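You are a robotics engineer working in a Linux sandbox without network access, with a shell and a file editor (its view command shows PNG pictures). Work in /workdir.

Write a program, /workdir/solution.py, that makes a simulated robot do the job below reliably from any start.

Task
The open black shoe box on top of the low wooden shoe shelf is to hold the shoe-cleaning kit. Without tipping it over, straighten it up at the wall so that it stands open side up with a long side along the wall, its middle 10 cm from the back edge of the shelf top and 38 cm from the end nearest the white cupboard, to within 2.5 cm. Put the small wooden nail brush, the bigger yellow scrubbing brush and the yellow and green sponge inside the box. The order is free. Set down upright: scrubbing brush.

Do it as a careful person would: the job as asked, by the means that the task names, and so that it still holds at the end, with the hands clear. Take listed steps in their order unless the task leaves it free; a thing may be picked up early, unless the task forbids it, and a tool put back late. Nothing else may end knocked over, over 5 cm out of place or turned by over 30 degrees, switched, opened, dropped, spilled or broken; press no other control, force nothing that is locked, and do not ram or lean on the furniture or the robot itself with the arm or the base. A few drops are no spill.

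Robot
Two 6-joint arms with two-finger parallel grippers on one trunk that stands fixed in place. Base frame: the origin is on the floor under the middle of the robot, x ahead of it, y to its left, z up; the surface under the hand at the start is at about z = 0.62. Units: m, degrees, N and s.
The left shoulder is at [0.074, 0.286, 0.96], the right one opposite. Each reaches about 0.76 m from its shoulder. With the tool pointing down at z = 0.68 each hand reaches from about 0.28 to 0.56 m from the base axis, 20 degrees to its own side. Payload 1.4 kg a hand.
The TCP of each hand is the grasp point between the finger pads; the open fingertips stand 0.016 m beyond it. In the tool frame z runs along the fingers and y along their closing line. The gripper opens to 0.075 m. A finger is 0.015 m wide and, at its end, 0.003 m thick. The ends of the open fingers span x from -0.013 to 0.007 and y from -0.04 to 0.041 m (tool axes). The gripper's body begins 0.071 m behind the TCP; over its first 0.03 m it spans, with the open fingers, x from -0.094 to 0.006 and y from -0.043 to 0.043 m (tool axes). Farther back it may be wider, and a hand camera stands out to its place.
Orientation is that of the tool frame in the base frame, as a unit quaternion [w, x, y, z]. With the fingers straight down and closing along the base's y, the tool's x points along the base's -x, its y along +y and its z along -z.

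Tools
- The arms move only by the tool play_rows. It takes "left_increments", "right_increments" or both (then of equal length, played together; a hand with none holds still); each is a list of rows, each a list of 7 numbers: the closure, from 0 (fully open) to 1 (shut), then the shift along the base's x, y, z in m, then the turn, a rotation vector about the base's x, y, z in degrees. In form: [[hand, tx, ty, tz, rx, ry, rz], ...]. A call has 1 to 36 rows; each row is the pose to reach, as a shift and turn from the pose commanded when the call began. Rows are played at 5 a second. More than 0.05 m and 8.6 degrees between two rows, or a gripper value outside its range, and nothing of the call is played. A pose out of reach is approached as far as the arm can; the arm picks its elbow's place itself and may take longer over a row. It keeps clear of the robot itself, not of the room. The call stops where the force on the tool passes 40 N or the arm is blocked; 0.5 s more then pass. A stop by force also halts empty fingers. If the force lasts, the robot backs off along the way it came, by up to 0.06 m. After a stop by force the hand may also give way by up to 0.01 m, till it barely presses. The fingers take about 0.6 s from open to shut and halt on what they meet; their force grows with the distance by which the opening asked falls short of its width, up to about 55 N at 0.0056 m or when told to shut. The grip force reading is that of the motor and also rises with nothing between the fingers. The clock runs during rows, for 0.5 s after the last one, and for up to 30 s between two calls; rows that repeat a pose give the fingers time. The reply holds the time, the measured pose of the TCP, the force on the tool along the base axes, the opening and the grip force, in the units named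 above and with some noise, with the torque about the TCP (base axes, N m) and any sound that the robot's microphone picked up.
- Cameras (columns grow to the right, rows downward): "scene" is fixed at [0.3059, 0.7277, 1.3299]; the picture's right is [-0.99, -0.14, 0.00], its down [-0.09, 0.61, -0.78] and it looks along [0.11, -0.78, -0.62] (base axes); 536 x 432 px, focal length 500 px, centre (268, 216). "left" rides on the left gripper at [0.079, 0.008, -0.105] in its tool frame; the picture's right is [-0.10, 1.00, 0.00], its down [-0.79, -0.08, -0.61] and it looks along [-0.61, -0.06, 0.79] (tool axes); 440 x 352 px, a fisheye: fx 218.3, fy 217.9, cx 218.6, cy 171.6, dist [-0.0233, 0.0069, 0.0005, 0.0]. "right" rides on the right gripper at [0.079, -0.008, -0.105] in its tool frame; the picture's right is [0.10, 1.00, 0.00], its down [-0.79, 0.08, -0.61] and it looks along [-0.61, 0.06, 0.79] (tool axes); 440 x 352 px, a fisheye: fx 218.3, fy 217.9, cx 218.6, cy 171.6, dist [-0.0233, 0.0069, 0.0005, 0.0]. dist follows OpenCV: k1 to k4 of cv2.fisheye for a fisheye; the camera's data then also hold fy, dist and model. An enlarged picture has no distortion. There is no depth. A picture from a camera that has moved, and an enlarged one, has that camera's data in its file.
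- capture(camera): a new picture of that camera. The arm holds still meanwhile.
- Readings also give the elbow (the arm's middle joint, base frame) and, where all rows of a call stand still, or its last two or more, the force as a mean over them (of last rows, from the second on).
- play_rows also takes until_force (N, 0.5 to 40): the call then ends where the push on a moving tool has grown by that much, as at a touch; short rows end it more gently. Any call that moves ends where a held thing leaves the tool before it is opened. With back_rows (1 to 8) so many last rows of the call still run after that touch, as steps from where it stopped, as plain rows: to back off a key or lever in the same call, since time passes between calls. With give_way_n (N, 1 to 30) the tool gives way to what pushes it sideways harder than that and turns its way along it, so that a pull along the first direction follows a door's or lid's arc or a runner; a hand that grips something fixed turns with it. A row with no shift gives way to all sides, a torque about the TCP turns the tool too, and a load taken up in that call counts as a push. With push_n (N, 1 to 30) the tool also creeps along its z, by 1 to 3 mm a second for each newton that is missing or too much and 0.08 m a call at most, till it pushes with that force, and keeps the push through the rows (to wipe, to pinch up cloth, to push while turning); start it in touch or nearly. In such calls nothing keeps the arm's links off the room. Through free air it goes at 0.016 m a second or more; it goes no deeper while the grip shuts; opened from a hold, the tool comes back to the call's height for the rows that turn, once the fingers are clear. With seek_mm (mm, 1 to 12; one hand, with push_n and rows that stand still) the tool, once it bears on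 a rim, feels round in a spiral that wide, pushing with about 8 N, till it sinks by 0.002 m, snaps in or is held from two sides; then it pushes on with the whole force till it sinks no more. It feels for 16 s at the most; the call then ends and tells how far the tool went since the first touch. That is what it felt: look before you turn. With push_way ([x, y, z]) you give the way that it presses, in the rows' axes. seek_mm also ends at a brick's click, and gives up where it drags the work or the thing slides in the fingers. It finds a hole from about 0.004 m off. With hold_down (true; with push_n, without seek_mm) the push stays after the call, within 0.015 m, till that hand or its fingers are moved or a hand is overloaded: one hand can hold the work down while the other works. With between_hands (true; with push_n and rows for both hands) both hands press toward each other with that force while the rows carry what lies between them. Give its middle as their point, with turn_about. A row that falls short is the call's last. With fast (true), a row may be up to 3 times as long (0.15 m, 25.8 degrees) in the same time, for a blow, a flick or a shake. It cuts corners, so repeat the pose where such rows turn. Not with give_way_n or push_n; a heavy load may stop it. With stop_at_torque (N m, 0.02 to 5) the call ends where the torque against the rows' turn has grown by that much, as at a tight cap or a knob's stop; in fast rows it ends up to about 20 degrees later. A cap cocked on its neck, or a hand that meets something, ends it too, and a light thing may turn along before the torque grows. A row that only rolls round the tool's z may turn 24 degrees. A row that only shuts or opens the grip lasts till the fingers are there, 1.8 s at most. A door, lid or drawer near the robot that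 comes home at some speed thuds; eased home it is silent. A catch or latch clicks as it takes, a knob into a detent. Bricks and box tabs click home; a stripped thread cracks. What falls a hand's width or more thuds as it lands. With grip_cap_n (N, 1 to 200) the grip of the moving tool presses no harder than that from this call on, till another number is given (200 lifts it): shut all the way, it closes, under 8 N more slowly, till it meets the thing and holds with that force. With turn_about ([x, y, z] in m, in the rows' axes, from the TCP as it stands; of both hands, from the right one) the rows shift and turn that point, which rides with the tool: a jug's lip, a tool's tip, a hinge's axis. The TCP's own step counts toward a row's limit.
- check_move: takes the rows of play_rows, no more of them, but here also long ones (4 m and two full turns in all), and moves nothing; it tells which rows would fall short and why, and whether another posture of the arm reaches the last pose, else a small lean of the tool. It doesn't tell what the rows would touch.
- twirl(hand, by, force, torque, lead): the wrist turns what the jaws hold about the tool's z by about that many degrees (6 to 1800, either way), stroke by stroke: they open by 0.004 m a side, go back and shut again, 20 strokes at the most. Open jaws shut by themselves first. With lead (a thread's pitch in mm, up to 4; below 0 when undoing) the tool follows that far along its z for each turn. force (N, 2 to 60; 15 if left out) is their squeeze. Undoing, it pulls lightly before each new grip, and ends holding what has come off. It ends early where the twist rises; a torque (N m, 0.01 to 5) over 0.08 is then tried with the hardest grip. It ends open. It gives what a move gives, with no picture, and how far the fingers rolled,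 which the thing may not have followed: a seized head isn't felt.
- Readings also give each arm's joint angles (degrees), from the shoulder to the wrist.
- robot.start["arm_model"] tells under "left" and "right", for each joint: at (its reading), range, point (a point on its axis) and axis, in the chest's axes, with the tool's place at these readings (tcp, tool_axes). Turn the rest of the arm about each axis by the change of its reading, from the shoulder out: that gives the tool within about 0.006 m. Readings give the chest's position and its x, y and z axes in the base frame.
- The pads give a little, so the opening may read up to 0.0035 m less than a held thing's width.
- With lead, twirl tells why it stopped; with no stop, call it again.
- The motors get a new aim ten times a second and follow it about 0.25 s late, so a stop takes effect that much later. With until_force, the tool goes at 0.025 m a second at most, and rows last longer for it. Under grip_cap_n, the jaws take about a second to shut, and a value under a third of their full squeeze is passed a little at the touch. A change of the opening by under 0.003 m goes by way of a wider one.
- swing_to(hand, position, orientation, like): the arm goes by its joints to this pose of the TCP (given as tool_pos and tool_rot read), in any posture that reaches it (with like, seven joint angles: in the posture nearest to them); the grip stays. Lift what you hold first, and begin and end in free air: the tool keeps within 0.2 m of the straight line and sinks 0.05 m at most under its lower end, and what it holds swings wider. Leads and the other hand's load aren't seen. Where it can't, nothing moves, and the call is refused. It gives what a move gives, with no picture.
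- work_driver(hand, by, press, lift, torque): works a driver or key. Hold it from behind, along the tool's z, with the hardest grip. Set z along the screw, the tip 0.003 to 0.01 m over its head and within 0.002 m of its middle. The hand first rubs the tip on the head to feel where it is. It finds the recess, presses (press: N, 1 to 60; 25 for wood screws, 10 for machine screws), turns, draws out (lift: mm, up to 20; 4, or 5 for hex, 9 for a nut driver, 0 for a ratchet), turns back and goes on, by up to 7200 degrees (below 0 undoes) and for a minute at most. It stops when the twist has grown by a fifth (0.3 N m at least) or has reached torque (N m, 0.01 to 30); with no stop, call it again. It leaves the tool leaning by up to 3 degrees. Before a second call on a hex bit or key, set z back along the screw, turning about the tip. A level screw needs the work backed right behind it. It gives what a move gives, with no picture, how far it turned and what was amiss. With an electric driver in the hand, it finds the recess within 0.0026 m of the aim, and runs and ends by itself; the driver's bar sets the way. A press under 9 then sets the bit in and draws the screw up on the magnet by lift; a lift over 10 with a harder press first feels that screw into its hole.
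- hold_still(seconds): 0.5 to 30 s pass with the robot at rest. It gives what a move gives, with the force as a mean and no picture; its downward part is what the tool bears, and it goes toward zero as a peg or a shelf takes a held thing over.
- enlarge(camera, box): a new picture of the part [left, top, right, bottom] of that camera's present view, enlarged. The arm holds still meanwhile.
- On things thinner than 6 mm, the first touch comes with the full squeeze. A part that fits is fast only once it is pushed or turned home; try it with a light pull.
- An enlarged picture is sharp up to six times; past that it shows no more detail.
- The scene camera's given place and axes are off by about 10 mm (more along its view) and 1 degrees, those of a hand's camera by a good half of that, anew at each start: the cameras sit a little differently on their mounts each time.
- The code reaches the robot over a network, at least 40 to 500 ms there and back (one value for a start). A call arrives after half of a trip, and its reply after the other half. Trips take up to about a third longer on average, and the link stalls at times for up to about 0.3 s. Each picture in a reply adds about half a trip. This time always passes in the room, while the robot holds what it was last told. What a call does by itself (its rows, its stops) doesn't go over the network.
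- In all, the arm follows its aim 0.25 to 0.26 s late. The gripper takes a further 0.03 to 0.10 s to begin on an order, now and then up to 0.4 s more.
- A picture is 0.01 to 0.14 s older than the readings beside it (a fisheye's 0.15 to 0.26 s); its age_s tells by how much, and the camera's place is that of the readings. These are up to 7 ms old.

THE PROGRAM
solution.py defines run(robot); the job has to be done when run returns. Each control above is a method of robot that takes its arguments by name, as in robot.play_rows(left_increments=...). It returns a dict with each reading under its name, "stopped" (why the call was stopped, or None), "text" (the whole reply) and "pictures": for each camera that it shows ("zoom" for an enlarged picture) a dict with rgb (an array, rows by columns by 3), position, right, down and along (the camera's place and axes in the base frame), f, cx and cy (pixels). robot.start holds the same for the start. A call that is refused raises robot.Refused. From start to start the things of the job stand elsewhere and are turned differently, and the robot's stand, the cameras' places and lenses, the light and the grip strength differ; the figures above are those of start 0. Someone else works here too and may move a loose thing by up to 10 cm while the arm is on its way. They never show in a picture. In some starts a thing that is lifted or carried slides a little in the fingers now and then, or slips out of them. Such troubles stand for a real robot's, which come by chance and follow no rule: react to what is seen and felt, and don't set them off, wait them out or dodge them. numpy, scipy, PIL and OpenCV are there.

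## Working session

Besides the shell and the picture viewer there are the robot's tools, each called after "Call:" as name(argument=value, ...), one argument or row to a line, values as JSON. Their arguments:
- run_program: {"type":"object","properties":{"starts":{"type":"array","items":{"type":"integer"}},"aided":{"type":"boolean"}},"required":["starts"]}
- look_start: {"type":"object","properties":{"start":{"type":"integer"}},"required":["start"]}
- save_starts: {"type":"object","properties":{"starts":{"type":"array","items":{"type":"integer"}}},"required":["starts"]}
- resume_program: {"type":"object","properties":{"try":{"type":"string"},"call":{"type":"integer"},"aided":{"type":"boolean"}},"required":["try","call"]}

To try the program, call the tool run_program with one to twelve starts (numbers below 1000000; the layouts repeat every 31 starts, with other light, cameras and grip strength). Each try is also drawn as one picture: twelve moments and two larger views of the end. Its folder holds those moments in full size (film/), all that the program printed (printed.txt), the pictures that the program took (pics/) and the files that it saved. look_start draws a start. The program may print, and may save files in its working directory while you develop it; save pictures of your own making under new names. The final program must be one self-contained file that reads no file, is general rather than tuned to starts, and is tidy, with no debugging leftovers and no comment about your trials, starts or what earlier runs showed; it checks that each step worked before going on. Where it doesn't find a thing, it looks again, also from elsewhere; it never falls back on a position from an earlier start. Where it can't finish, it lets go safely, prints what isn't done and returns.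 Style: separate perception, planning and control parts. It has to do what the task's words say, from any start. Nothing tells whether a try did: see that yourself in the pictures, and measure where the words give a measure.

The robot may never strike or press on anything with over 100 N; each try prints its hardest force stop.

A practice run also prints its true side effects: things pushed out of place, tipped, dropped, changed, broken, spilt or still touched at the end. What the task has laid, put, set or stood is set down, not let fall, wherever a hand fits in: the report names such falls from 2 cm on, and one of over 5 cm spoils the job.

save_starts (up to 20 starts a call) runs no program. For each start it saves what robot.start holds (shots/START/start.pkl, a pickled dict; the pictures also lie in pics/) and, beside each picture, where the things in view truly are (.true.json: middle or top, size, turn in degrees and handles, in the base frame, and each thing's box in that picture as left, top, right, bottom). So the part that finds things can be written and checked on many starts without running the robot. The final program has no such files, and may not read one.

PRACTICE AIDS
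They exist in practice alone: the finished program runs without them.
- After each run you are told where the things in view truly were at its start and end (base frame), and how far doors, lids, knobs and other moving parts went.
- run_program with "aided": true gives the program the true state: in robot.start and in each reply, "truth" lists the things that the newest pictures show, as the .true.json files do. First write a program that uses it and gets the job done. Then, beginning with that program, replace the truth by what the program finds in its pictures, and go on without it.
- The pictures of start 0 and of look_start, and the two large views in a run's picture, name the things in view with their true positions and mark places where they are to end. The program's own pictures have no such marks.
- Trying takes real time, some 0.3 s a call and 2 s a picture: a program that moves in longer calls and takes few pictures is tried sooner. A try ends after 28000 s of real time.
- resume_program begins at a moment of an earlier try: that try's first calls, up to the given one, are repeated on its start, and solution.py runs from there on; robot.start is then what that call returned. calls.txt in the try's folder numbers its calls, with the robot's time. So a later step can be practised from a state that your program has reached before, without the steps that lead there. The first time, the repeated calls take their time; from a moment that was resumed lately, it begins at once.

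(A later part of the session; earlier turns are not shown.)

```bash
cd /workdir/dev; cat p0_head.py p3_control.py
```

```text
"""Pack the shoe-cleaning kit into the shoe box and square the box up at the wall.

Perception  fits the edges of shelf and box in the hand cameras' pictures, which also tells
            where each hand truly is, and finds the things by their coloured outlines.
Planning    samples grips, places and box slides, and keeps those in reach with most room.
Control     plays the moves, corrects them by the readings and checks every step.

Lengths are in metres and angles in degrees; poses are 4 x 4 matrices in the base frame.
"""
from collections import Counter
from dataclasses import dataclass, field, replace

import cv2
import numpy as np
from scipy.linalg import block_diag
from scipy.ndimage import map_coordinates
from scipy.optimize import minimize
from scipy.spatial.transform import Rotation

# ======================================================================================
# Geometry and the model of the scene
# ======================================================================================

SIDES = {"left": 1, "right": -1}

SHELF_Z = 0.62
SHELF_SIZE = (0.318, 0.748)         # depth, length
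SHELF_PLINTH = 0.06
BOX_SIZE = (0.188, 0.308)           # across and along the wall, when it stands straight
BOX_CARD = 0.004
RIM_Z = SHELF_Z + 0.116
GOAL_FROM_BACK, GOAL_FROM_END = 0.10, 0.38
FULL_OPENING = 0.075
FINGERTIPS = (0, 0, 0.016)          # their middle in the tool frame
FINGER = np.array([(x, y, z) for x, thickness, z in (       # a shut finger's corners in the tool frame
    (0.007, 0.003, 0.016), (-0.013, 0.003, 0.016), (0.007, 0.023, -0.06), (-0.094, 0.018, -0.066))
    for y in (0, thickness)])


def pose(position=(0, 0, 0), rotation=np.eye(3)):
    """One pose or a stack of them."""
    position, rotation = np.asarray(position, float), np.asarray(rotation, float)
    result = np.zeros(np.broadcast_shapes(position.shape[:-1], rotation.shape[:-2]) + (4, 4))
    result[..., :3, :3], result[..., :3, 3], result[..., 3, 3] = rotation, position, 1
    return result


def turn(axis, degrees):
    """Rotation matrices about the axis 'x', 'y' or 'z'."""
    vectors = np.multiply.outer(np.radians(degrees), np.eye(3)["xyz".index(axis)])
    return Rotation.from_rotvec(vectors.reshape(-1, 3)).as_matrix().reshape(vectors.shape + (3,))


def standing(x, y, yaw, z=SHELF_Z):
    """Poses of something that stands level."""
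    return pose(np.stack(np.broadcast_arrays(x, y, z), -1), turn("z", yaw))


def shifted(frame, shift, rotation_vector=(0, 0, 0)):
    """The frame moved along the base's axes and turned about its own origin."""
    rotation = Rotation.from_rotvec(rotation_vector, degrees=True).as_matrix()
    return pose(frame[..., :3, 3] + shift, rotation @ frame[..., :3, :3])


def difference(start, end):
    """Shift and rotation vector, six numbers, that take one pose to another."""
    rotation = Rotation.from_matrix(end[:3, :3] @ start[:3, :3].T)
    return np.r_[end[:3, 3] - start[:3, 3], rotation.as_rotvec(degrees=True)]


def transform(frame, points):
    return np.asarray(points) @ np.swapaxes(frame[..., :3, :3], -1, -2) + frame[..., None, :3, 3]


def yaw_of(frame):
    return np.degrees(np.arctan2(frame[..., 1, 0], frame[..., 0, 0]))


def wrapped(degrees, period=360):
    return (degrees + period / 2) % period - period / 2


def unit(vectors):
    return vectors / np.maximum(np.linalg.norm(vectors, axis=-1, keepdims=True), 1e-12)


def grid(*axes):
    """Every combination of the values, as one flat array for each axis."""
    return [values.ravel() for values in np.meshgrid(*axes, indexing="ij")]


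@dataclass
class Block:
    """A cuboid between two corners in its frame."""
    frame: np.ndarray
    low: tuple
    high: tuple

    @classmethod
    def centred(cls, frame, size, bottom, top):
        return cls(frame, (-size[0] / 2, -size[1] / 2, bottom), (size[0] / 2, size[1] / 2, top))

    def local(self, points):
        return (points - self.frame[:3, 3]) @ self.frame[:3, :3]

    def distance(self, points):
        """Distance of points from the block, below zero inside it."""
        local = self.local(points)
        beyond = np.maximum(self.low - local, local - self.high)
        return np.linalg.norm(np.maximum(beyond, 0), axis=-1) + np.minimum(beyond.max(-1), 0)

    def entry(self, eye, points):
        """Where the sight lines to points enter the block: 1 at the point, inf if they miss."""
        origin = self.local(eye)
        way = self.local(points) - origin + 1e-12
        first, second = (self.low - origin) / way, (self.high - origin) / way
        near, far = np.minimum(first, second).max(-1), np.maximum(first, second).min(-1)
        return np.where((near < far) & (far > 0), near, np.inf)


def shelf_block(shelf):
    return Block.centred(shelf, SHELF_SIZE, SHELF_PLINTH - SHELF_Z, 0)


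def box_block(box):
    return Block.centred(box, BOX_SIZE, 0, RIM_Z - SHELF_Z)


def ring(length, width, radius, z, middle=0.0):
    """Points round a level rectangle with rounded corners."""
    angle = np.radians(np.arange(7.5, 360, 15))
    way = np.c_[np.cos(angle), np.sin(angle)]
    flat = np.sign(way) * (np.array([length, width]) / 2 - radius) + radius * way
    return np.c_[flat + (middle, 0), np.full(len(angle), z)]


@dataclass(eq=False)
class Shape:
    """A thing in one way of resting; its x runs along its length, its z up from its foot."""
    name: str
    colour: object                  # its name, or one for each part of the outline
    outline: list                   # points on each convex part that shows the colour
    parts: list                     # corners of the cuboids that it fills
    grip: tuple = (0, 0, 0)         # where the TCP takes it
    width: float = 0.0              # between the fingers there
    squeeze: float = 0.0            # N
    roll: float = 0.0               # about its length, from upright

    @property
    def height(self):
        return max(high[2] for _, high in self.parts)

    def rolled(self, roll, pitch=0, sunk=0, **changes):
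        """The same thing turned over about its length; the changes are given for it upright.

        Where it lies on rounded edges, the corners of its cuboids are sunk into the floor.
        """
        shape, spin = replace(self, roll=roll, **changes), turn("y", pitch) @ turn("x", roll)
        corners = [np.stack(grid(*zip(low, high)), -1) @ spin.T for low, high in shape.parts]
        low, high = np.vstack(corners).min(0), np.vstack(corners).max(0)
        foot = (0, (low[1] + high[1]) / 2, low[2] + sunk)
        return replace(shape, outline=[points @ spin.T - foot for points in shape.outline],
                       parts=[(part.min(0) - foot, part.max(0) - foot) for part in corners],
                       grip=spin @ shape.grip - foot)


def solid(*rings):
    return np.vstack([ring(*numbers) for numbers in rings])


def tube(width, thickness, *stations):
    """Points on a tube that runs through stations (x, z) in the middle plane."""
    around, up = np.radians(grid(np.arange(0, 360, 30), (-75, -45, -15, 15, 45, 75)))
    ball = np.c_[thickness * np.cos(around) * np.cos(up), width * np.sin(up),
                 thickness * np.sin(around) * np.cos(up)] / 2
    return np.vstack([ball + (x, 0, z) for x, z in stations])


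SPONGE = Shape(
    "sponge", "green",
    [solid((0.093, 0.063, 0.009, 0.026), (0.093, 0.063, 0.009, 0.031))],
    [((-0.047, -0.032, 0), (0.047, 0.032, 0.032))],
    grip=(0, 0, 0.022), width=0.064, squeeze=5)
FOAM = [solid((0.093, 0.063, 0.009, 0.001), (0.093, 0.063, 0.009, 0.024))]
NAIL_BRUSH = Shape(
    "nail brush", "beech",
    [solid((0.095, 0.035, 0.012, 0.018), (0.095, 0.035, 0.012, 0.029), (0.087, 0.028, 0.009, 0.034))],
    [((-0.0475, -0.018, 0), (0.0475, 0.018, 0.034))],
    grip=(0, 0, 0.024), width=0.036, squeeze=40)
TWO_TONES = ("grey", "beech")
BRISTLES_AND_STOCK = [solid((0.08, 0.024, 0.003, 0.001), (0.08, 0.024, 0.003, 0.014))] + NAIL_BRUSH.outline
STOCK_UNDERSIDE, STOCK_TOP = (
    solid((0.04, 0.0485, 0.012, z, -0.063), (0.063, 0.063, 0.0315, z, 0.038), (0.029, 0.029, 0.0145, z, 0.066))
    for z in (0.0255, 0.032))
HANDLE = [tube(0.0265, 0.023, *stations) for stations in (
    [(-0.065, 0.036), (-0.066, 0.06), (-0.055, 0.072)], [(-0.055, 0.072), (0.034, 0.072)],
    [(0.034, 0.072), (0.046, 0.061), (0.05, 0.037)])]
SCRUBBER = Shape(
    "scrubbing brush", "yellow",
    [np.vstack([STOCK_TOP, STOCK_UNDERSIDE])] + HANDLE,
    [((-0.081, -0.026, 0), (0, 0.026, 0.034)), ((0, -0.031, 0), (0.058, 0.031, 0.034)),
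     ((0.058, -0.012, 0), (0.081, 0.012, 0.034)), ((-0.075, -0.013, 0.034), (0.056, 0.013, 0.084))],
    grip=(-0.004, 0, 0.072), width=0.026, squeeze=50)
TIN = Shape(
    "polish tin", "green",
    [solid((0.075, 0.075, 0.0375, 0.015), (0.075, 0.075, 0.0375, 0.022))],
    [((-0.036, -0.02, 0), (0.036, 0.02, 0.023)), ((-0.02, -0.036, 0), (0.02, 0.036, 0.023))])
SIDE_GRIP = np.array([0, 0.016, 0.017])
LYING_SCRUBBERS = [         # the bristles hide all of the underside but its upper edge
    SCRUBBER.rolled(106 * side, pitch=-5, sunk=0.006, grip=SIDE_GRIP * (1, side, 1), width=0.034,
                    outline=[np.vstack([STOCK_TOP, STOCK_UNDERSIDE[STOCK_UNDERSIDE[:, 1] * side > 0]])] + HANDLE)
    for side in (1, -1)]

SHAPES = [
    SCRUBBER, SPONGE, TIN, NAIL_BRUSH, *LYING_SCRUBBERS,
    NAIL_BRUSH.rolled(90, grip=(0, 0.004, 0.017), width=0.034, colour=TWO_TONES, outline=BRISTLES_AND_STOCK),
    NAIL_BRUSH.rolled(180, grip=(0, 0, 0.014), colour=TWO_TONES, outline=BRISTLES_AND_STOCK),
    SPONGE.rolled(90, grip=(0, 0.02, 0.016), width=0.032, colour="yellow", outline=FOAM),
    SPONGE.rolled(180, grip=(0, 0, 0.01), colour="yellow", outline=FOAM)]
KIT = {shape.name: shape for shape in (SPONGE, NAIL_BRUSH, SCRUBBER)}       # in the order of packing


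@dataclass
class Thing:
    shape: Shape
    frame: np.ndarray
    score: float = 1.0              # from 0 to 1, how well a picture bore it out

    @property
    def position(self):
        return self.frame[:3, 3]

    def blocks(self):
        return [Block(self.frame, low, high) for low, high in self.shape.parts]


@dataclass
class Scene:
    shelf: np.ndarray               # the middle of its top
    box: np.ndarray = None          # the middle of its foot
    things: dict = field(default_factory=dict)
    false_alarms: list = field(default_factory=list)        # where a near look did not bear a far one out

    def goal(self):
        """The box's place: the wall lies ahead of the robot, the cupboard to its left."""
        return self.shelf @ pose((SHELF_SIZE[0] / 2 - GOAL_FROM_BACK,
                                  SHELF_SIZE[1] / 2 - GOAL_FROM_END, 0))

    def in_box(self, points):
        local = box_block(self.box).local(points)
        return (np.abs(local[..., :2]) < np.array(BOX_SIZE) / 2).all(-1)


# ======================================================================================
# Control
# ======================================================================================

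ROW_LENGTH, ROW_TURN, ROWS_PER_CALL = 0.035, 7.0, 23
HELD_UP = 0.008                     # a hand that stays this far over its aim rests on something
JOINT_PLAY = 0.015                  # a rise by this much only takes up the joints' friction
IN_THE_BOX = [(0, 0.06)]            # spots for the left hand to look at, in the box's frame
ROUND_THE_BOX = [(0.15, 0.1), (0, 0.22), (-0.12, 0.1)]
MOST_STEPS, MOST_ATTEMPTS = 30, 8   # in all, and at one thing
HAND_BOUNDS = np.stack(grid((-0.095, 0, 0.095), (-0.05, 0.05), (-0.26, -0.16, -0.07, 0.016)), -1)


class Setback(Exception):
    """A step did not work out, and the job has to go on from a fresh look."""


def paced(poses, pace):
    """One pose for each row along a chain of poses, starting and ending gently."""
    steps = np.array([difference(start, end) for start, end in zip(poses, poses[1:])])
    rows = np.maximum(np.linalg.norm(steps[:, :3], axis=1) / ROW_LENGTH,
                      np.linalg.norm(steps[:, 3:], axis=1) / ROW_TURN) / pace
    marks = np.r_[0, np.cumsum(rows + 1e-9)]
    rising = np.arange(1, np.ceil(marks[-1]) + 3)
    strides = np.minimum(np.minimum(rising, rising[::-1]), 3)
    progress = np.interp(np.cumsum(strides) / strides.sum() * marks[-1], marks, np.arange(len(marks)))
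    legs = np.minimum(progress.astype(int), len(steps) - 1)
    return [shifted(poses[leg], *np.split((at - leg) * steps[leg], 2)) for leg, at in zip(legs, progress)]


def near(first, second, length, degrees):
    change = difference(first, second)
    return np.linalg.norm(change[:3]) < length and np.linalg.norm(change[3:]) < degrees


class Arm(HandModel):
    """One arm. Its rows are reckoned from its readings, so each move makes up for the last one's lag."""

    def __init__(self, robot, side, readings):
        super().__init__(side, Reach(readings["arm_model"][side], np.array(readings["chest position"])))
        self.robot, self.readings = robot, readings
        self.opening = FULL_OPENING
        self.load = None            # the held thing, in the tool frame
        self.taken_at = None        # the tool's pose where it took that thing
        self.measured_at = self.reading

    @property
    def reading(self):
        w, x, y, z = self.readings[f"{self.side}_tool_rot"]
        return pose(self.readings[f"{self.side}_tool_pos"], Rotation.from_quat((x, y, z, w)).as_matrix())

    @property
    def tool(self):
        return shifted(self.reading, self.error[:3], self.error[3:])

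    @property
    def width(self):
        return self.readings[f"{self.side}_grip_width"]

    def play(self, steps, **options):
        """Play the steps with the present opening; returns why the call stopped early, if it did."""
        closure = 1 - self.opening / FULL_OPENING
        rows = [[float(value) for value in (closure, *step)] for step in steps]
        try:
            reply = self.robot.play_rows(**{f"{self.side}_increments": rows}, **options)
        except self.robot.Refused as refusal:
            raise Setback(f"a move was refused: {refusal}") from refusal
        self.readings.update(reply)
        return reply["stopped"]

    def follow(self, waypoints, pace=1.0, **options):
        poses = [self.reading] + [self.as_read(tool) for tool in waypoints]
        poses = poses[:1] + paced(poses, pace)
        for first in range(0, len(poses) - 1, ROWS_PER_CALL):
            steps = [difference(poses[first], tool) for tool in poses[first + 1:first + 1 + ROWS_PER_CALL]]
            stopped = self.play(steps + steps[-1:], **options)
            if stopped:
                return stopped
        return None

    def move(self, waypoints, pace=1.0, **options):
        """Follow the waypoints through what should be free air."""
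        stopped = self.follow(waypoints, pace, **options)
        if stopped:
            raise Setback(stopped)

    def lower(self, target, heights):
        """Come down toward a pose step by step; False if something holds the hand up."""
        for step, height in enumerate(heights):
< truncated lines 343-415 >
...      arm.adopt(view)

    def look(self, arms):
        """Take pictures and correct the hands by them; with both hands, also the box."""
        views = [arm.view() for arm in arms]
        for arm, view in zip(arms, views):
            for other in self.arms:
                if other.load:
                    view.hide(transform(other.tool @ other.load.frame, shape_spheres(other.load.shape)[:, :3]))
                if other is not arm:
                    view.hide(transform(other.tool, HAND_BOUNDS))
            locate_hand(view, self.scene, arm.doubt())
        if len(arms) > 1:
            self.scene = with_box_at(self.scene, locate_box(views, self.scene))
        for arm, view in zip(arms, views):
            arm.adopt(view)
        return views

    def notice(self, views, names):
        """Note where the pictures show the named things; returns the names of those they show."""
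        shapes = [shape for shape in SHAPES if shape.name in names and (not shape.roll or shape.name in self.fallen)]
        found = [thing for view in views for thing in find_things(view, self.scene, shapes).values()]
        best = {thing.shape.name: thing for thing in sorted(found, key=lambda thing: thing.score)
                if thing.shape.name in names}
        self.scene.things.update(best)
        return set(best)

    def in_box(self, name):
        return name in self.scene.things and self.scene.in_box(self.scene.things[name].position)

    def survey(self):
        """From both hands' waiting places, find the box and all that is outside it."""
        self.withdraw(self.arms)
        views = self.look(self.arms)
        outside = [name for name in KIT if not self.in_box(name)]
        missing = set(outside) - self.notice(views, outside + [TIN.name])
        self.fallen |= missing
        self.placed -= missing
        missing -= self.notice(views, missing)
        for name in missing:
            self.scene.things.pop(name, None)
        if missing and self.may_try("search", 5):
            self.search(missing, IN_THE_BOX + ROUND_THE_BOX)

    def search(self, names, spots):
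        """With each hand, look down at spots till the named things are found; forget those that are not."""
        for arm in self.arms:
            for x, y in spots:
                if names:
                    spot, = transform(self.scene.box, [(x, y * SIDES[arm.side], 0)])
                    self.travel(arm, lookout_pose(arm, self.scene, spot))
                    names = names - self.notice(self.look([arm]), names)
            self.withdraw([arm])
        for name in names:
            self.scene.things.pop(name, None)

    def still_at(self, arm, name, expected):
        """Look at a thing from near by: is it about where it is expected?"""
        shape = self.scene.things[name].shape
        if not self.notice(self.look([arm]), [name]):
            self.scene.false_alarms.append(self.scene.things.pop(name).position)
            raise Setback(f"the {name} is out of view")
        thing = self.scene.things[name]
        if len(shape.outline) == 1 and abs(wrapped(yaw_of(thing.frame) - yaw_of(expected))) > 90:
            thing.frame = thing.frame @ standing(0, 0, 180, 0)
        return abs(thing.shape.height - shape.height) < 0.005 and near(thing.frame, expected, 0.015, 10)

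    def box_stays(self, arm):
        """Whether the other hand still sees the box in its place; this arm may hide it, so doubts are limited."""
        agreement, _ = edge_agreement(self.look(self.others(arm)), self.scene, True)
        return agreement > 0.52 or not self.may_try("doubt the box", 3)

    def refit(self, arm, thing):
        """A new view of a thing under the hand, and the thing as that view shows it."""
        view, = self.look([arm])
        return view, fit_thing(view, self.scene, thing.shape, thing.frame)

    # ------------------------------------------------------------ moving the hands

    def travel(self, arm, end):
        if not near(arm.tool, end, 0.015, 5):
            height = carry_height(arm.load.shape) if arm.load else TRAVEL_Z
            arm.move(plan_route(arm, self.scene, arm.tool, end, arm.width, height))

    def withdraw(self, arms):
        for arm in arms:
            self.travel(arm, watch_pose(self.scene, arm.side, self.misses))

    def home_in(self, arm, name, hold, opening):
        """Bring the hand down by sight to a pose in a thing's frame; False if the thing lies elsewhere."""
        shape, planned = self.scene.things[name].shape, self.scene.things[name].frame

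        def target():
            return self.scene.things[name].frame @ hold

        self.withdraw(self.others(arm))
        self.travel(arm, hover_pose(arm, self.scene, target()))
        if not self.still_at(arm, name, planned):
            return False
        clear = shape.height + 0.026 - hold[2, 3]
        arm.opening = opening
        for _ in range(3):
            arm.lower(target(), (clear + 0.025,))
            if not arm.lower(target(), (clear + 0.012, clear)):
                raise Setback(f"the hand did not get over the {name}")
            if not self.still_at(arm, name, planned):
                return False
            if abs((np.linalg.inv(arm.tool) @ shifted(target(), (0, 0, clear)))[1, 3]) < (opening - shape.width) / 4:
                break
        if not arm.lower(target(), (0.65 * clear, 0.3 * clear, 0)):
            raise Setback(f"the fingers did not get down to the {name}")
        return True

    def take(self, plan):
        """Grip a thing and lift it; False if it turns out to lie elsewhere."""
        arm, shape = plan.hand, self.scene.things[plan.name].shape
        if not self.home_in(arm, plan.name, plan.take, grip_opening(shape)):
            return False
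        arm.grip(plan.name, 0.55 * shape.width, 1.45 * shape.width, shape.squeeze)
        arm.load = replace(self.scene.things.pop(plan.name), frame=np.linalg.inv(plan.take))
        arm.taken_at = arm.tool
        self.placed.discard(plan.name)
        arm.move(plan_lift(arm, self.scene, arm.tool, arm.load), pace=0.7)
        return True

    def bring_down(self, arm, target):
        """Lower the loaded hand to its target; False, and up again, if it is held up or the box moves."""
        height = carry_height(arm.load.shape)
        arm.move([raised(target, height)], pace=0.7)
        if self.box_stays(arm):
            self.look([arm])
            if arm.lower(target, (0.125, 0.09, 0.045, 0.015)) and self.box_stays(arm):
                arm.lower(target, (-0.001,))
                return True
        arm.move([raised(arm.tool, height)], pace=0.7)
        return False

    def release(self, arm, place):
        """Let go of a thing at this place, and see that it stays there.

        The sponge may hook on a fingertip; it comes off when the hand goes down and leaves anew.
        """
        shape, low = arm.load.shape, arm.tool
        arm.set_opening(release_opening(shape))
        thing = self.scene.things[shape.name] = Thing(shape, place)
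        arm.load = None
        for attempt in range(4):
            if attempt:
                arm.lower(low, (0.02, 0.01, 0))
            arm.rise(arm.tool[2, 3] + JOINT_PLAY)
            _, seen = self.refit(arm, thing)
            arm.leave(seen if seen.score > LEAST_SCORE else thing)
            view, seen = self.refit(arm, thing)
            if shape is not SPONGE or not off_the_ground(view, seen):
                break
        arm.rise(carry_height(shape))
        arm.set_opening(FULL_OPENING)
        self.placed.add(shape.name)
        if seen.score > 0.5:
            self.scene.things[shape.name] = seen
        elif self.in_box(shape.name):
            self.search({shape.name}, IN_THE_BOX)

    def let_go(self, arm):
        """Leave a hand open and clear; what it still holds is set down where it came from."""
        if arm.load and arm.width < 0.3 * arm.load.shape.width:
            self.fallen.add(arm.load.shape.name)
            arm.load = None
        if arm.load:
            height = carry_height(arm.load.shape)
            arm.rise(height)
            self.travel(arm, raised(arm.taken_at, height))
            arm.lower(arm.taken_at, (0.06, 0.02, 0))
            self.release(arm, arm.taken_at @ arm.load.frame)
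        if arm.opening < WALL_GRIP_OPENING:
            arm.set_opening(min(FULL_OPENING, max(arm.width + 0.014, 0.03)))
        if arm.opening < FULL_OPENING or arm.tool[2, 3] < RIM_Z:
            arm.rise(TRAVEL_Z)
            arm.set_opening(FULL_OPENING)

    # ------------------------------------------------------------ the steps

    def pack(self, name, later):
        """Put a thing into the box, leaving room for the later ones; False if no hand can."""
        for _ in range(3):
            plan = plan_packing(self.arms, self.scene, name, later)
            if plan.hand is None:
                return False
            if self.take(plan):
                self.put_in_box(plan, later)
                return True
            self.let_go(plan.hand)
            if self.lying(name):
                break
        raise Setback(f"the {name} is not where it was seen")

    def put_in_box(self, plan, later):
        """Carry the held thing over the rim and set it down, wherever the box stands by then."""
        arm, shape = plan.hand, plan.hand.load.shape
        place = plan.place
        for _ in range(4):
            box = self.scene.box
            self.travel(arm, approach_pose(arm, self.scene, raised(place @ plan.put, carry_height(shape))))
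            self.look(self.arms)
            if near(box, self.scene.box, 0.012, 4):
                place = self.scene.box @ np.linalg.inv(box) @ place
                if self.bring_down(arm, place @ plan.put):
                    return self.release(arm, place)
            else:
                place = plan_place(arm, self.scene, shape, plan.put, later)
                if place is None:
                    break
        raise Setback(f"the {plan.name} could not be set down in the box")

    def stand_up(self, name):
        """Stand the lying brush on its bristles again; False if no hand can."""
        shape = self.scene.things[name].shape
        plan = plan_righting(self.arms, self.scene, self.scene.things[name])
        arm = plan.hand
        if arm is None:
            return False
        if not self.take(plan):
            raise Setback(f"the {name} is not where it was seen")
        self.travel(arm, raised(plan.place @ plan.put, carry_height(shape)))
        if not self.bring_down(arm, plan.place @ plan.put):
            raise Setback(f"the {name} could not be stood on the shelf")
        arm.set_opening(release_opening(shape))
        self.scene.things[name], arm.load = Thing(SCRUBBER, plan.place), None
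        arm.move([drawn_back(arm.tool)], pace=0.15)
        self.let_go(arm)
        return True

    def slide_box(self, target):
        """Grip a wall of the box and slide the box to the target; False if no hand can."""
        plan = plan_slide(self.arms, self.scene, target)
        if not np.isfinite(plan.cost):
            return False
        arm, planned = plan.hand, self.scene.box
        self.travel(arm, raised(planned @ plan.hold, TRAVEL_Z))
        self.look(self.arms)
        if not near(self.scene.box, planned, 0.015, 6):
            raise Setback("the box is not where it was seen")
        arm.opening = WALL_GRIP_OPENING
        if not arm.lower(self.scene.box @ plan.hold, (0.06, 0.042, 0.02, 0)):
            raise Setback("the fingers did not get round the box's wall")
        arm.grip("box", 0.0008, 0.01, 40)
        if not self.box_stays(arm):
            raise Setback("the box has moved")
        path = box_path(self.scene, target) @ np.linalg.inv(self.scene.box) @ arm.tool
        arm.move(path[1:-1], pace=0.3)
        arm.move(path[-1:], pace=0.3)
        self.scene = with_box_at(self.scene, target)
        self.let_go(arm)
        return True

    # ------------------------------------------------------------ the whole job

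    def may_try(self, what, most=MOST_ATTEMPTS):
        self.attempts[what] += 1
        return self.attempts[what] <= most

    def lying(self, name):
        return self.scene.things[name].shape in LYING_SCRUBBERS

    def packed(self, name):
        return name in self.placed and self.in_box(name) and not self.lying(name)

    def box_placed(self):
        return near(self.scene.box, self.scene.goal(), 0.01, 3)

    def take_step(self):
        """Do the first step that is due and can be done; False if there is none."""
        waiting = [name for name in KIT if name in self.scene.things and not self.packed(name)
                   and self.attempts[name] < MOST_ATTEMPTS]
        ready = [name for name in waiting if not self.lying(name)]
        target = plan_loading_pose(self.arms, self.scene, ready) if ready else None
        if target is not None and self.may_try("fetch the box", 3):
            return self.slide_box(target)
        for name in waiting:
            self.attempts[name] += 1
            later = [other for other in KIT if other != name and not self.packed(other)]
            if self.pack(name, later) if name in ready else self.stand_up(name):
                return True
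        goal = self.scene.goal()
        return (not self.box_placed() and can_slide(self.scene, goal, -0.01)
                and self.may_try("place the box") and self.slide_box(goal))

    def advance(self):
        """Look, and then take a step or inspect the box; False when nothing is left to do."""
        if self.scene is None:
            self.begin()
        for arm in self.arms:
            self.let_go(arm)
        self.survey()
        inspected, self.inspected = self.inspected, False
        if self.take_step():
            return True
        if not inspected:
            self.search({name for name in KIT if self.in_box(name)}, IN_THE_BOX)
        self.inspected = True
        return not inspected

    def undone(self):
        if self.scene is None:
            return ["the shelf was not found"]
        return ([f"the {name} is not set down in the box" for name in KIT if not self.packed(name)]
                + ([] if self.box_placed() else ["the box is not at its place"])
                + ([] if self.inspected else ["the result is not checked"]))

    def carry_out(self):
        for _ in range(MOST_STEPS):
            try:
                if not self.advance():
                    return
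            except Setback as setback:
                print(f"Setback: {setback}.")
            except NotSeen as missed:
                print(f"Not seen: {missed}.")
                self.misses += 1
        for arm in self.arms:
            try:
                self.let_go(arm)
            except Setback as setback:
                print(f"Setback: {setback}.")


def run(robot):
    job = Job(robot)
    job.carry_out()
    print(f"Not done: {'; '.join(job.undone())}." if job.undone() else "Done.")
```

Call:
run_program(
  starts=[94,102,104,106,108,109,110,111,112],
  aided=true,
)

```text
start 94: the program ran to its end; ended at 260 s after 153 calls; force stops 0; side effects: none; picture: runs/023_start94/film.png
truly, at the start (base frame, m): shoe box middle [0.462, 0.088, 0.678], turned 105.0 degrees; shoe shelf top top [0.475, 0.0, 0.62], turned -90.0 degrees; nail brush middle [0.379, -0.161, 0.637], turned 177.0 degrees; shoe box top [0.462, 0.088, 0.624], turned 105.0 degrees; scrubbing brush middle [0.417, 0.31, 0.662], turned 0.0 degrees; sponge middle [0.412, -0.28, 0.636]
truly, at the end (base frame, m): shoe box middle [0.535, -0.006, 0.678], turned 91.0 degrees; nail brush middle [0.51, 0.022, 0.641], turned -89.0 degrees; shoe box top [0.535, -0.006, 0.624], turned 91.0 degrees; scrubbing brush middle [0.577, 0.054, 0.666], turned -89.0 degrees; sponge middle [0.525, -0.096, 0.64]; neutral polish lid middle [0.55, -0.32, 0.639], turned 0.0 degrees; neutral shoe polish tin middle [0.55, -0.32, 0.63], turned 0.0 degrees
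truly, parts that move: pedal bin lid turns from 0 (shut) to 94 (open) degrees: -0 at the start, -0 to -0 on the way, -0 at the end
Done.

start 102: the program ran to its end; ended at 235 s after 148 calls; force stops 0; side effects: none; picture: runs/023_start102/film.png
truly, at the start (base frame, m): shoe box middle [0.481, 0.054, 0.678], turned 105.0 degrees; shoe shelf top top [0.525, 0.0, 0.62], turned -90.0 degrees; nail brush middle [0.552, -0.194, 0.637], turned -58.0 degrees; shoe box top [0.481, 0.054, 0.624], turned 105.0 degrees; scrubbing brush middle [0.551, 0.297, 0.662], turned -17.0 degrees; sponge middle [0.42, -0.321, 0.636]; neutral polish lid middle [0.597, -0.32, 0.639], turned 0.0 degrees; neutral shoe polish tin middle [0.597, -0.32, 0.63], turned 0.0 degrees
truly, at the end (base frame, m): shoe box middle [0.583, -0.005, 0.678], turned 91.0 degrees; shoe shelf top top [0.525, 0.0, 0.62], turned -90.0 degrees; nail brush middle [0.561, 0.023, 0.641], turned -73.0 degrees; shoe box top [0.583, -0.005, 0.624], turned 91.0 degrees; scrubbing brush middle [0.615, 0.053, 0.666], turned -75.0 degrees; sponge middle [0.6, -0.096, 0.64]; neutral polish lid middle [0.597, -0.32, 0.639], turned 0.0 degrees; neutral shoe polish tin middle [0.597, -0.32, 0.63], turned 0.0 degrees
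truly, parts that move: pedal bin lid turns from 0 (shut) to 94 (open) degrees: -0 at the start, -0 to -0 on the way, -0 at the end
Done.

start 104: the program ran to its end; ended at 249 s after 144 calls; force stops 0; side effects: none; picture: runs/023_start104/film.png
truly, at the start (base frame, m): shoe box middle [0.418, -0.036, 0.678], turned 105.0 degrees; shoe shelf top top [0.475, -0.1, 0.62], turned -90.0 degrees; nail brush middle [0.349, -0.274, 0.637], turned 180.0 degrees; shoe box top [0.418, -0.036, 0.624], turned 105.0 degrees; scrubbing brush middle [0.47, 0.194, 0.662], turned -2.0 degrees; sponge middle [0.377, -0.378, 0.636]; neutral polish lid middle [0.534, -0.42, 0.639], turned 0.0 degrees; neutral shoe polish tin middle [0.534, -0.42, 0.63], turned 0.0 degrees
truly, at the end (base frame, m): shoe box middle [0.531, -0.104, 0.678], turned 90.0 degrees; nail brush middle [0.494, -0.069, 0.641], turned -90.0 degrees; shoe box top [0.531, -0.104, 0.624], turned 90.0 degrees; scrubbing brush middle [0.558, -0.045, 0.666], turned -90.0 degrees; sponge middle [0.532, -0.191, 0.64]; neutral polish lid middle [0.534, -0.42, 0.639], turned 0.0 degrees; neutral shoe polish tin middle [0.534, -0.42, 0.63], turned 0.0 degrees
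truly, parts that move: shoe dryer door turns from 0 (shut) to 110 (open) degrees: 0 at the start, 0 to 0 on the way, 0 at the end; shoe dryer knob turns from 0 (shut) to 90 (open) degrees: 0 at the start, 0 to 0 on the way, 0 at the end; pedal bin lid turns from 0 (shut) to 94 (open) degrees: -0 at the start, -0 to -0 on the way, -0 at the end
Done.

start 106: the program ran to its end; ended at 239 s after 142 calls; force stops 0; side effects: none; picture: runs/023_start106/film.png
truly, at the start (base frame, m): shoe box middle [0.443, 0.08, 0.678], turned 105.0 degrees; shoe shelf top top [0.425, 0.0, 0.62], turned -90.0 degrees; nail brush middle [0.311, -0.159, 0.637], turned -113.0 degrees; shoe box top [0.443, 0.08, 0.624], turned 105.0 degrees; scrubbing brush middle [0.363, 0.34, 0.662], turned -169.0 degrees; sponge middle [0.364, -0.307, 0.636]; neutral polish lid middle [0.52, -0.295, 0.639], turned 0.0 degrees; neutral shoe polish tin middle [0.52, -0.295, 0.63], turned 0.0 degrees
truly, at the end (base frame, m): shoe box middle [0.487, 0.0, 0.678], turned 91.0 degrees; nail brush middle [0.461, 0.04, 0.641], turned -90.0 degrees; shoe box top [0.487, 0.0, 0.624], turned 91.0 degrees; scrubbing brush middle [0.52, 0.055, 0.666], turned 91.0 degrees; sponge middle [0.497, -0.089, 0.64]; neutral polish lid middle [0.52, -0.295, 0.639], turned 0.0 degrees; neutral shoe polish tin middle [0.52, -0.295, 0.63], turned 0.0 degrees
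truly, parts that move: pedal bin lid turns from 0 (shut) to 94 (open) degrees: -0 at the start, -0 to -0 on the way, -0 at the end
Done.

start 108: the program ran to its end; ended at 304 s after 204 calls; force stops 0; side effects: none; picture: runs/023_start108/film.png
truly, at the start (base frame, m): shoe box middle [0.433, 0.008, 0.678], turned 105.0 degrees; shoe shelf top top [0.425, -0.05, 0.62], turned -90.0 degrees; nail brush middle [0.321, -0.242, 0.637], turned -40.0 degrees; shoe box top [0.433, 0.008, 0.624], turned 105.0 degrees; scrubbing brush middle [0.392, 0.259, 0.662], turned -175.0 degrees; sponge middle [0.378, -0.36, 0.636]; neutral polish lid middle [0.486, -0.37, 0.639], turned 0.0 degrees; neutral shoe polish tin middle [0.486, -0.37, 0.63], turned 0.0 degrees
truly, at the end (base frame, m): shoe box middle [0.483, -0.057, 0.678], turned 91.0 degrees; shoe shelf top top [0.425, -0.05, 0.62], turned -90.0 degrees; nail brush middle [0.453, -0.018, 0.641], turned 91.0 degrees; shoe box top [0.483, -0.057, 0.624], turned 91.0 degrees; scrubbing brush middle [0.518, -0.002, 0.666], turned 90.0 degrees; sponge middle [0.455, -0.144, 0.64]; neutral polish lid middle [0.486, -0.37, 0.639], turned 0.0 degrees; neutral shoe polish tin middle [0.486, -0.37, 0.63], turned 0.0 degrees
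truly, parts that move: pedal bin lid turns from 0 (shut) to 94 (open) degrees: -0 at the start, -0 to -0 on the way, -0 at the end
Setback: stopped in row 14 (right hand): the arm was blocked; the commanded pose is now the measured one.
Done.

start 109: the program ran to its end; ended at 216 s after 143 calls; force stops 0; side effects: none; picture: runs/023_start109/film.png
truly, at the start (base frame, m): shoe box middle [0.444, -0.008, 0.678], turned 105.0 degrees; shoe shelf top top [0.475, -0.1, 0.62], turned -90.0 degrees; nail brush middle [0.349, -0.259, 0.637], turned -98.0 degrees; shoe box top [0.444, -0.008, 0.624], turned 105.0 degrees; scrubbing brush middle [0.423, 0.238, 0.662], turned -167.0 degrees; sponge middle [0.359, -0.387, 0.636]; neutral polish lid middle [0.57, -0.386, 0.639], turned 0.0 degrees
truly, at the end (base frame, m): shoe box middle [0.533, -0.102, 0.678], turned 91.0 degrees; nail brush middle [0.508, -0.048, 0.641], turned -90.0 degrees; shoe box top [0.533, -0.102, 0.624], turned 91.0 degrees; scrubbing brush middle [0.574, -0.042, 0.666], turned 90.0 degrees; sponge middle [0.523, -0.191, 0.64]; neutral polish lid middle [0.57, -0.386, 0.639], turned 0.0 degrees; neutral shoe polish tin middle [0.57, -0.386, 0.63], turned 0.0 degrees
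truly, parts that move: shoe dryer door turns from 0 (shut) to 110 (open) degrees: 0 at the start, 0 to 0 on the way, 0 at the end; pedal bin lid turns from 0 (shut) to 94 (open) degrees: -0 at the start, -0 to -0 on the way, -0 at the end
Done.

start 110: the program ran to its end; ended at 224 s after 146 calls; force stops 0; side effects: none; picture: runs/023_start110/film.png
truly, at the start (base frame, m): shoe box middle [0.41, 0.018, 0.678], turned 105.0 degrees; shoe shelf top top [0.425, -0.05, 0.62], turned -90.0 degrees; nail brush middle [0.372, -0.253, 0.637], turned -57.0 degrees; shoe box top [0.41, 0.018, 0.624], turned 105.0 degrees; scrubbing brush middle [0.357, 0.246, 0.662], turned 2.0 degrees; sponge middle [0.326, -0.388, 0.636]; neutral polish lid middle [0.52, -0.387, 0.639], turned 0.0 degrees; neutral shoe polish tin middle [0.52, -0.387, 0.63], turned 0.0 degrees
truly, at the end (base frame, m): shoe box middle [0.483, -0.056, 0.678], turned 90.0 degrees; nail brush middle [0.456, -0.002, 0.641], turned 89.0 degrees; shoe box top [0.483, -0.056, 0.624], turned 90.0 degrees; scrubbing brush middle [0.516, 0.004, 0.666], turned -90.0 degrees; sponge middle [0.48, -0.145, 0.64]; neutral polish lid middle [0.52, -0.387, 0.639], turned 0.0 degrees; neutral shoe polish tin middle [0.52, -0.387, 0.63], turned 0.0 degrees
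truly, parts that move: pedal bin lid turns from 0 (shut) to 94 (open) degrees: -0 at the start, -0 to -0 on the way, -0 at the end
Done.

start 111: the program ran to its end; ended at 231 s after 152 calls; force stops 0; side effects: none; picture: runs/023_start111/film.png
truly, at the start (base frame, m): shoe box middle [0.476, 0.011, 0.678], turned 105.0 degrees; shoe shelf top top [0.475, -0.05, 0.62], turned -90.0 degrees; nail brush middle [0.359, -0.226, 0.637], turned -43.0 degrees; shoe box top [0.476, 0.011, 0.624], turned 105.0 degrees; scrubbing brush middle [0.468, 0.27, 0.662], turned 5.0 degrees; sponge middle [0.441, -0.347, 0.636]
truly, at the end (base frame, m): shoe box middle [0.538, -0.049, 0.678], turned 90.0 degrees; shoe shelf top top [0.475, -0.05, 0.62], turned -90.0 degrees; nail brush middle [0.512, -0.002, 0.641], turned 89.0 degrees; shoe box top [0.538, -0.049, 0.624], turned 90.0 degrees; scrubbing brush middle [0.58, 0.002, 0.666], turned -90.0 degrees; sponge middle [0.518, -0.139, 0.64]; neutral polish lid middle [0.57, -0.389, 0.639], turned 0.0 degrees; neutral shoe polish tin middle [0.57, -0.389, 0.63], turned 0.0 degrees
truly, parts that move: pedal bin lid turns from 0 (shut) to 94 (open) degrees: -0 at the start, -0 to -0 on the way, -0 at the end
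Done.

start 112: the program ran to its end; ended at 220 s after 143 calls; force stops 0; side effects: none; picture: runs/023_start112/film.png
truly, at the start (base frame, m): shoe box middle [0.502, 0.007, 0.678], turned 105.0 degrees; shoe shelf top top [0.475, -0.05, 0.62], turned -90.0 degrees; nail brush middle [0.404, -0.246, 0.637], turned -51.0 degrees; shoe box top [0.502, 0.007, 0.624], turned 105.0 degrees; scrubbing brush middle [0.498, 0.242, 0.662], turned -174.0 degrees; sponge middle [0.372, -0.39, 0.636]
truly, at the end (base frame, m): shoe box middle [0.539, -0.052, 0.678], turned 90.0 degrees; shoe shelf top top [0.475, -0.05, 0.62], turned -90.0 degrees; nail brush middle [0.512, -0.026, 0.641], turned 90.0 degrees; shoe box top [0.539, -0.052, 0.624], turned 90.0 degrees; scrubbing brush middle [0.577, 0.002, 0.666], turned 90.0 degrees; sponge middle [0.551, -0.141, 0.64]; neutral polish lid middle [0.529, -0.37, 0.639], turned 0.0 degrees; neutral shoe polish tin middle [0.529, -0.37, 0.63], turned 0.0 degrees
truly, parts that move: pedal bin lid turns from 0 (shut) to 94 (open) degrees: -0 at the start, -0 to -0 on the way, -0 at the end
Done.
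```

```bash
cd /workdir/runs/023_start108; ls; grep -n -i -B14 -A8 "blocked" log.txt | cut -c1-260 | head -80
```

```text
calls.txt
film
film.png
log.txt
pics
printed.txt
solution.py
views.pkl
5-#9 14s survey>withdraw>travel l n5 g0.00  p(316 255 959) 1/6/-1 F(4 -1 1) w75.1/0  
6-#10 16s survey>withdraw>travel r n6 g0.00  p(316 -361 960) 0/7/-0 F(3 -2 2) w75.1/0  
7-  #12 look e(-0 1 1|0.8 -1.1 -1.3) e(0 -0 0|0.9 -0.2 -0.5) agree 0.97 0.60 box (-1 1 -0d) | nai3 1.00 (-1 1 -1d) | pol2 1.00 (488 -371 29d) | scr0 1.00 (-2 1 0d) | spo1 1.00 (-2 0 1d)
8-#13 23s pack>take>travel r n11 g0.00  p(371 -353 701) -50/-6/8 F(-5 3 4) w75.1/0  
9-  #14 look e(5 0 3|0.6 -0.1 -0.3) agree 0.94 0.97 box (-1 1 -0d) | spo1 1.00 (-1 0 1d)
10-#15 25s pack>take r n4 g0.00  p(380 -361 700) -51/-7/9 F(-3 1 1) w75.1/0  
11-#16 27s pack>take r n4 g0.00  p(377 -362 689) -51/-7/8 F(1 0 1) w75.1/0  
12-#17 28s pack>take r n4 g0.00  p(373 -361 674) -51/-8/8 F(-1 2 3) w75.1/0  
13-  #18 look e(6 2 2|0.5 -0.1 -0.4) agree 0.70 1.00 box (-1 1 -0d) | spo1 1.00 (-1 1 1d)
14-#19 30s pack>take r n4 g0.00  p(376 -362 666) -51/-8/9 F(-3 0 3) w75.1/0  
15-#20 31s pack>take r n4 g0.00  p(374 -362 655) -51/-8/9 F(-2 1 2) w75.1/0  
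16-#21 32s pack>take r n4 g0.00  p(375 -362 646) -51/-8/9 F(-2 2 2) w75.1/0  
17-#22 35s pack>take r n3 g1.00 grip_=5 p(377 -363 646) -51/-8/9 F(-1 0 2) w58.1/3  
18-#23 38s pack>take r n11 g1.00  p(411 -263 785) -51/-9/8 F(-1 -0 -3) w54.8/4  
19:#24 41s pack>travel r n24 g1.00  p(430 -197 811) 25/-8/9 F(-7 -2 1) w54.8/4 stopped in row 14 (right hand): the arm was blocked; the commanded pose is now the measured one 
20:PRINT Setback: stopped in row 14 (right hand): the arm was blocked; the commanded pose is now the measured one.
21-#25 42s let_go r n4 g1.00  p(430 -198 811) 25/-8/9 F(-1 0 -0) w54.8/4  
22-#26 46s let_go>travel r n14 g1.00  p(378 -363 797) -51/-7/9 F(-3 3 0) w54.8/4  
23-#27 48s let_go r n9 g1.00  p(376 -363 706) -51/-8/9 F(-2 1 1) w54.8/4  
24-#28 50s let_go r n6 g1.00  p(377 -363 666) -51/-8/9 F(-2 1 2) w54.8/3  
25-#29 51s let_go r n5 g1.00  p(377 -363 646) -51/-7/9 F(-3 1 3) w54.8/4  
26-#30 53s let_go>release r n3 g0.00  p(376 -363 647) -51/-7/9 F(-1 -1 0) w74.7/0  
27-#31 55s let_go>release r n4 g0.00  p(376 -362 654) -51/-8/9 F(2 -2 -2) w74.7/0  
28-  #32 look e(6 1 2|0.3 -0.0 -0.6) agree 0.00 0.00 box (-1 1 -0d) | refit spo 1.00 (0 -1)
```

```bash
cd /workdir/dev; sed -n 86,165p p3_control.py; cat tail.py
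```

```text
    def lower(self, target, heights):
        """Come down toward a pose step by step; False if something holds the hand up."""
        for step, height in enumerate(heights):
            self.move([shifted(target, (0, 0, height))], pace=0.45)
            if step > 0 and self.tool[2, 3] > target[2, 3] + height + HELD_UP:
                self.failures.append(target)
                return False
        return True

    def rise(self, z):
        """Come up to this height; a stop on the way is left to the next move or look."""
        self.follow([raised(self.tool, z)], pace=0.7)

    def leave(self, thing):
        """Draw the open fingers up off a thing, with their tips equally far from its sides."""
        across = thing.frame[:3, 1]
        aside = across @ (transform(thing.frame, [thing.shape.grip]) - transform(self.tool, [FINGERTIPS]))[0]
        centred = shifted(self.tool, np.clip(aside, -0.007, 0.007) * across)
        for height in (0.004, 0.011, 0.022, 0.06):
            self.follow([shifted(centred, (0, 0, height))], pace=0.45)

    def set_opening(self, opening, **options):
        self.opening = opening
        self.play(np.zeros((3, 6)), **options)

    def grip(self, what, least, most, squeeze):
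        """Shut the fingers, and see by their width that they hold something."""
        self.set_opening(0, grip_cap_n=squeeze)
        if not least < self.width < most:
            self.failures.append(self.tool)
            raise Setback(f"the grip on the {what} failed")

    def picture(self):
        return self.robot.capture(camera=self.side)["pictures"][self.side]

    def view(self):
        return View(self.camera, self.picture()["rgb"], self.reading, self.error, self.width)

    def doubt(self):
        """From 0 to 1, how far the posture is from the one in which the error was last measured."""
        change = difference(self.measured_at, self.reading)
        return min(1, np.linalg.norm(change[:3]) / 0.6 + np.linalg.norm(change[3:]) / 120)

    def adopt(self, view):
        self.error, self.measured_at = view.error, view.reading


class Job:
    """Looks, does the next thing that is not done, and looks again."""

    def __init__(self, robot):
        readings = dict(robot.start)
        self.arms = [Arm(robot, side, readings) for side in SIDES]
        self.scene = None
        self.placed = set()         # things that are where a hand has set them down
        self.fallen = set()         # things that may have tipped over
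        self.attempts = Counter()
        self.misses = 0             # looks that did not find the shelf or the box
        self.inspected = False      # the box's contents have been seen since the last step

    def others(self, arm):
        return [other for other in self.arms if other is not arm]

    # ------------------------------------------------------------ looking

    def begin(self):
        """Calibrate the hands' cameras before the wall, then find the shelf and the box."""
        for arm in self.arms:
            if arm.camera is None:
                arm.move([vantage((0.38, 0.28, 0.98), 35, arm.side, self.misses)])
                arm.camera = HandCamera(arm.picture(), arm.reading)
            arm.move([shifted(vantage((0.35, 0.24, 0.96), 0, arm.side, self.misses), (0, -0.04, 0))])
        views = [arm.view() for arm in self.arms]
        self.scene = locate_shelf(views)
        for arm, view in zip(self.arms, views):
            arm.adopt(view)

    def look(self, arms):
        """Take pictures and correct the hands by them; with both hands, also the box."""


# ---- development recorder
import pickle, sys, time, traceback
np.set_printoptions(precision=1, suppress=True, linewidth=200)
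_L = dict(log=[], views=[], truth={}, n=0, job=None)
def _log(*a): _L['log'].append(' '.join(map(str, a)))
def _where():
    return '>'.join(f.name for f in traceback.extract_stack() if f.name in Job.__dict__ and f.name not in ('carry_out', 'advance', 'take_step', 'put_in_box', 'home_in'))
def _ang(T):
    y, r, t = Rotation.from_matrix(T[:3, :3] @ FINGERS_DOWN).as_euler('ZXY', degrees=True); return '%.0f/%.0f/%.0f' % (y, -t, r)
class _Rec:
    def __init__(s, r): s.r = r; s.start = r.start; s.Refused = r.Refused; s.truth(r.start)
    def truth(s, o):
        for t in o.get('truth') or []:
            if not (t['name'] == 'shoe box' and 'top' in t): _L['truth'][t['name']] = t
    def __getattr__(s, n):
        def f(**k):
            o = getattr(s.r, n)(**k); _L['n'] += 1; s.truth(o)
            if n == 'play_rows':
                h = 'left' if 'left_increments' in k else 'right'; rows = k[h + '_increments']
                T = pose(o[h + '_tool_pos'], Rotation.from_quat(o[h + '_tool_rot'], scalar_first=True).as_matrix())
                _log(f"#{_L['n']} {o['time_s']:.0f}s {_where()} {h[0]} n{len(rows)} g{rows[-1][0]:.2f}", ' '.join(f'{a[:5]}={b}' for a, b in k.items() if 'incr' not in a),
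                     'p(%.0f %.0f %.0f)' % tuple(1000 * T[:3, 3]), _ang(T), 'F(%.0f %.0f %.0f)' % tuple(o[h + '_force']), 'w%.1f/%.0f' % (1000 * o[h + '_grip_width'], o[h + '_grip_force']),
                     o['stopped'] or '', ' '.join(l for l in o['text'].split('\n') if 'sound' in l.lower() or 'heard' in l.lower()))
                _L.setdefault('moves', []).append(dict(side=h, rows=np.array(rows), T=T, q=o[h + '_joint angles'], F=o[h + '_force'], stopped=o['stopped'], where=_where()))
            if n == 'capture': _L['rgb'] = o['pictures'][k['camera']]['rgb']
            return o
        return f
_view0, _look0, _notice0, _run0 = Arm.view, Job.look, Job.notice, run
def _view(arm):
    v = _view0(arm); v.rec = dict(n=_L['n'], side=arm.side, where=_where(), rgb=_L['rgb'], reading=arm.reading, error0=arm.error.copy(), width=arm.width, truth=dict(_L['truth']),
        load=arm.load and (SHAPES.index(arm.load.shape), arm.load.frame.copy()), found=[])
    sc = _L['job'].scene
    if sc: v.rec.update(shelf=sc.shelf, box0=sc.box, things={n: (SHAPES.index(t.shape), t.frame) for n, t in sc.things.items()})
    _L['views'].append(v.rec); return v
def _fix(sc):
    T = _L['truth']; return pose(T['shoe shelf top']['top']) @ np.linalg.inv(sc.shelf) if 'shoe shelf top' in T else np.eye(4)
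def _look(job, arms, *a, **k):
    vs = _look0(job, arms, *a, **k); sc = job.scene; T = _L['truth']
    for v, arm in zip(vs, arms): v.rec.update(error=v.error.copy(), box=sc.box, load1=arm.load and (SHAPES.index(arm.load.shape), arm.load.frame.copy()))
    _log(f"  #{_L['n']} look", *['e(%.0f %.0f %.0f|%.1f %.1f %.1f)' % (*(1000 * v.error[:3]), *v.error[3:]) for v in vs], 'agree %.2f %.2f' % edge_agreement(vs, sc, True),
         'box', err_of(_fix(sc) @ sc.box, T['shoe box']) if 'shoe box' in T else '(%.0f %.0f %.0fd)' % (*(1000 * sc.box[:2, 3]), yaw_of(sc.box)))
    return vs
def _notice(job, views, names, *a, **k):
    got = _notice0(job, views, names, *a, **k); sc = job.scene; T = _L['truth']
    for v in views: v.rec['found'] = [(SHAPES.index(sc.things[n].shape), sc.things[n].frame) for n in got]
    _L['log'][-1] += ''.join(f" | {n[:3]}{SHAPES.index(sc.things[n].shape)} {sc.things[n].score:.2f} " + (err_of(_fix(sc) @ sc.things[n].frame, T[n]) if n in T else '(%.0f %.0f %.0fd)' % (*(1000 * sc.things[n].position[:2]), yaw_of(sc.things[n].frame))) for n in sorted(got)) + ''.join(f' | {n[:3]} MISSING' for n in set(names) - got)
    return got
_bs0 = Job.box_stays
def _bs(job, arm): r = _bs0(job, arm); _L['log'][-1] += f' STAYS {r}'; return r
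Job.box_stays = _bs
_refit0 = Job.refit
def _refit(job, arm, thing):
    view, t = _refit0(job, arm, thing); _L['views'][-1]['found'] = [(SHAPES.index(t.shape), t.frame)]
    _L['log'][-1] += ' | refit %s %.2f (%.0f %.0f)' % (t.shape.name[:3], t.score, *(1000 * (np.linalg.inv(thing.frame) @ t.frame)[:2, 3])); return view, t
Job.refit = _refit
Arm.view, Job.look, Job.notice = _view, _look, _notice
_init0 = Job.__init__
def _init(job, robot): _init0(job, robot); _L['job'] = job
Job.__init__ = _init
_print = print
def print(*a): _log('PRINT', *a); _print(*[str(x)[:150] for x in a])
def run(robot):
    try: _run0(_Rec(robot))
    except Exception: _log(traceback.format_exc()); _print(traceback.format_exc()[-400:])
    finally:
        open('log.txt', 'w').write('\n'.join(_L['log']) + '\n')
        pickle.dump(dict(moves=_L.get('moves'), start={k: v for k, v in robot.start.items() if k != 'pictures'}, views=_L['views'], cams={a.side: a.camera and a.camera.__dict__ for a in _L['job'].arms}), open('views.pkl', 'wb'))
```

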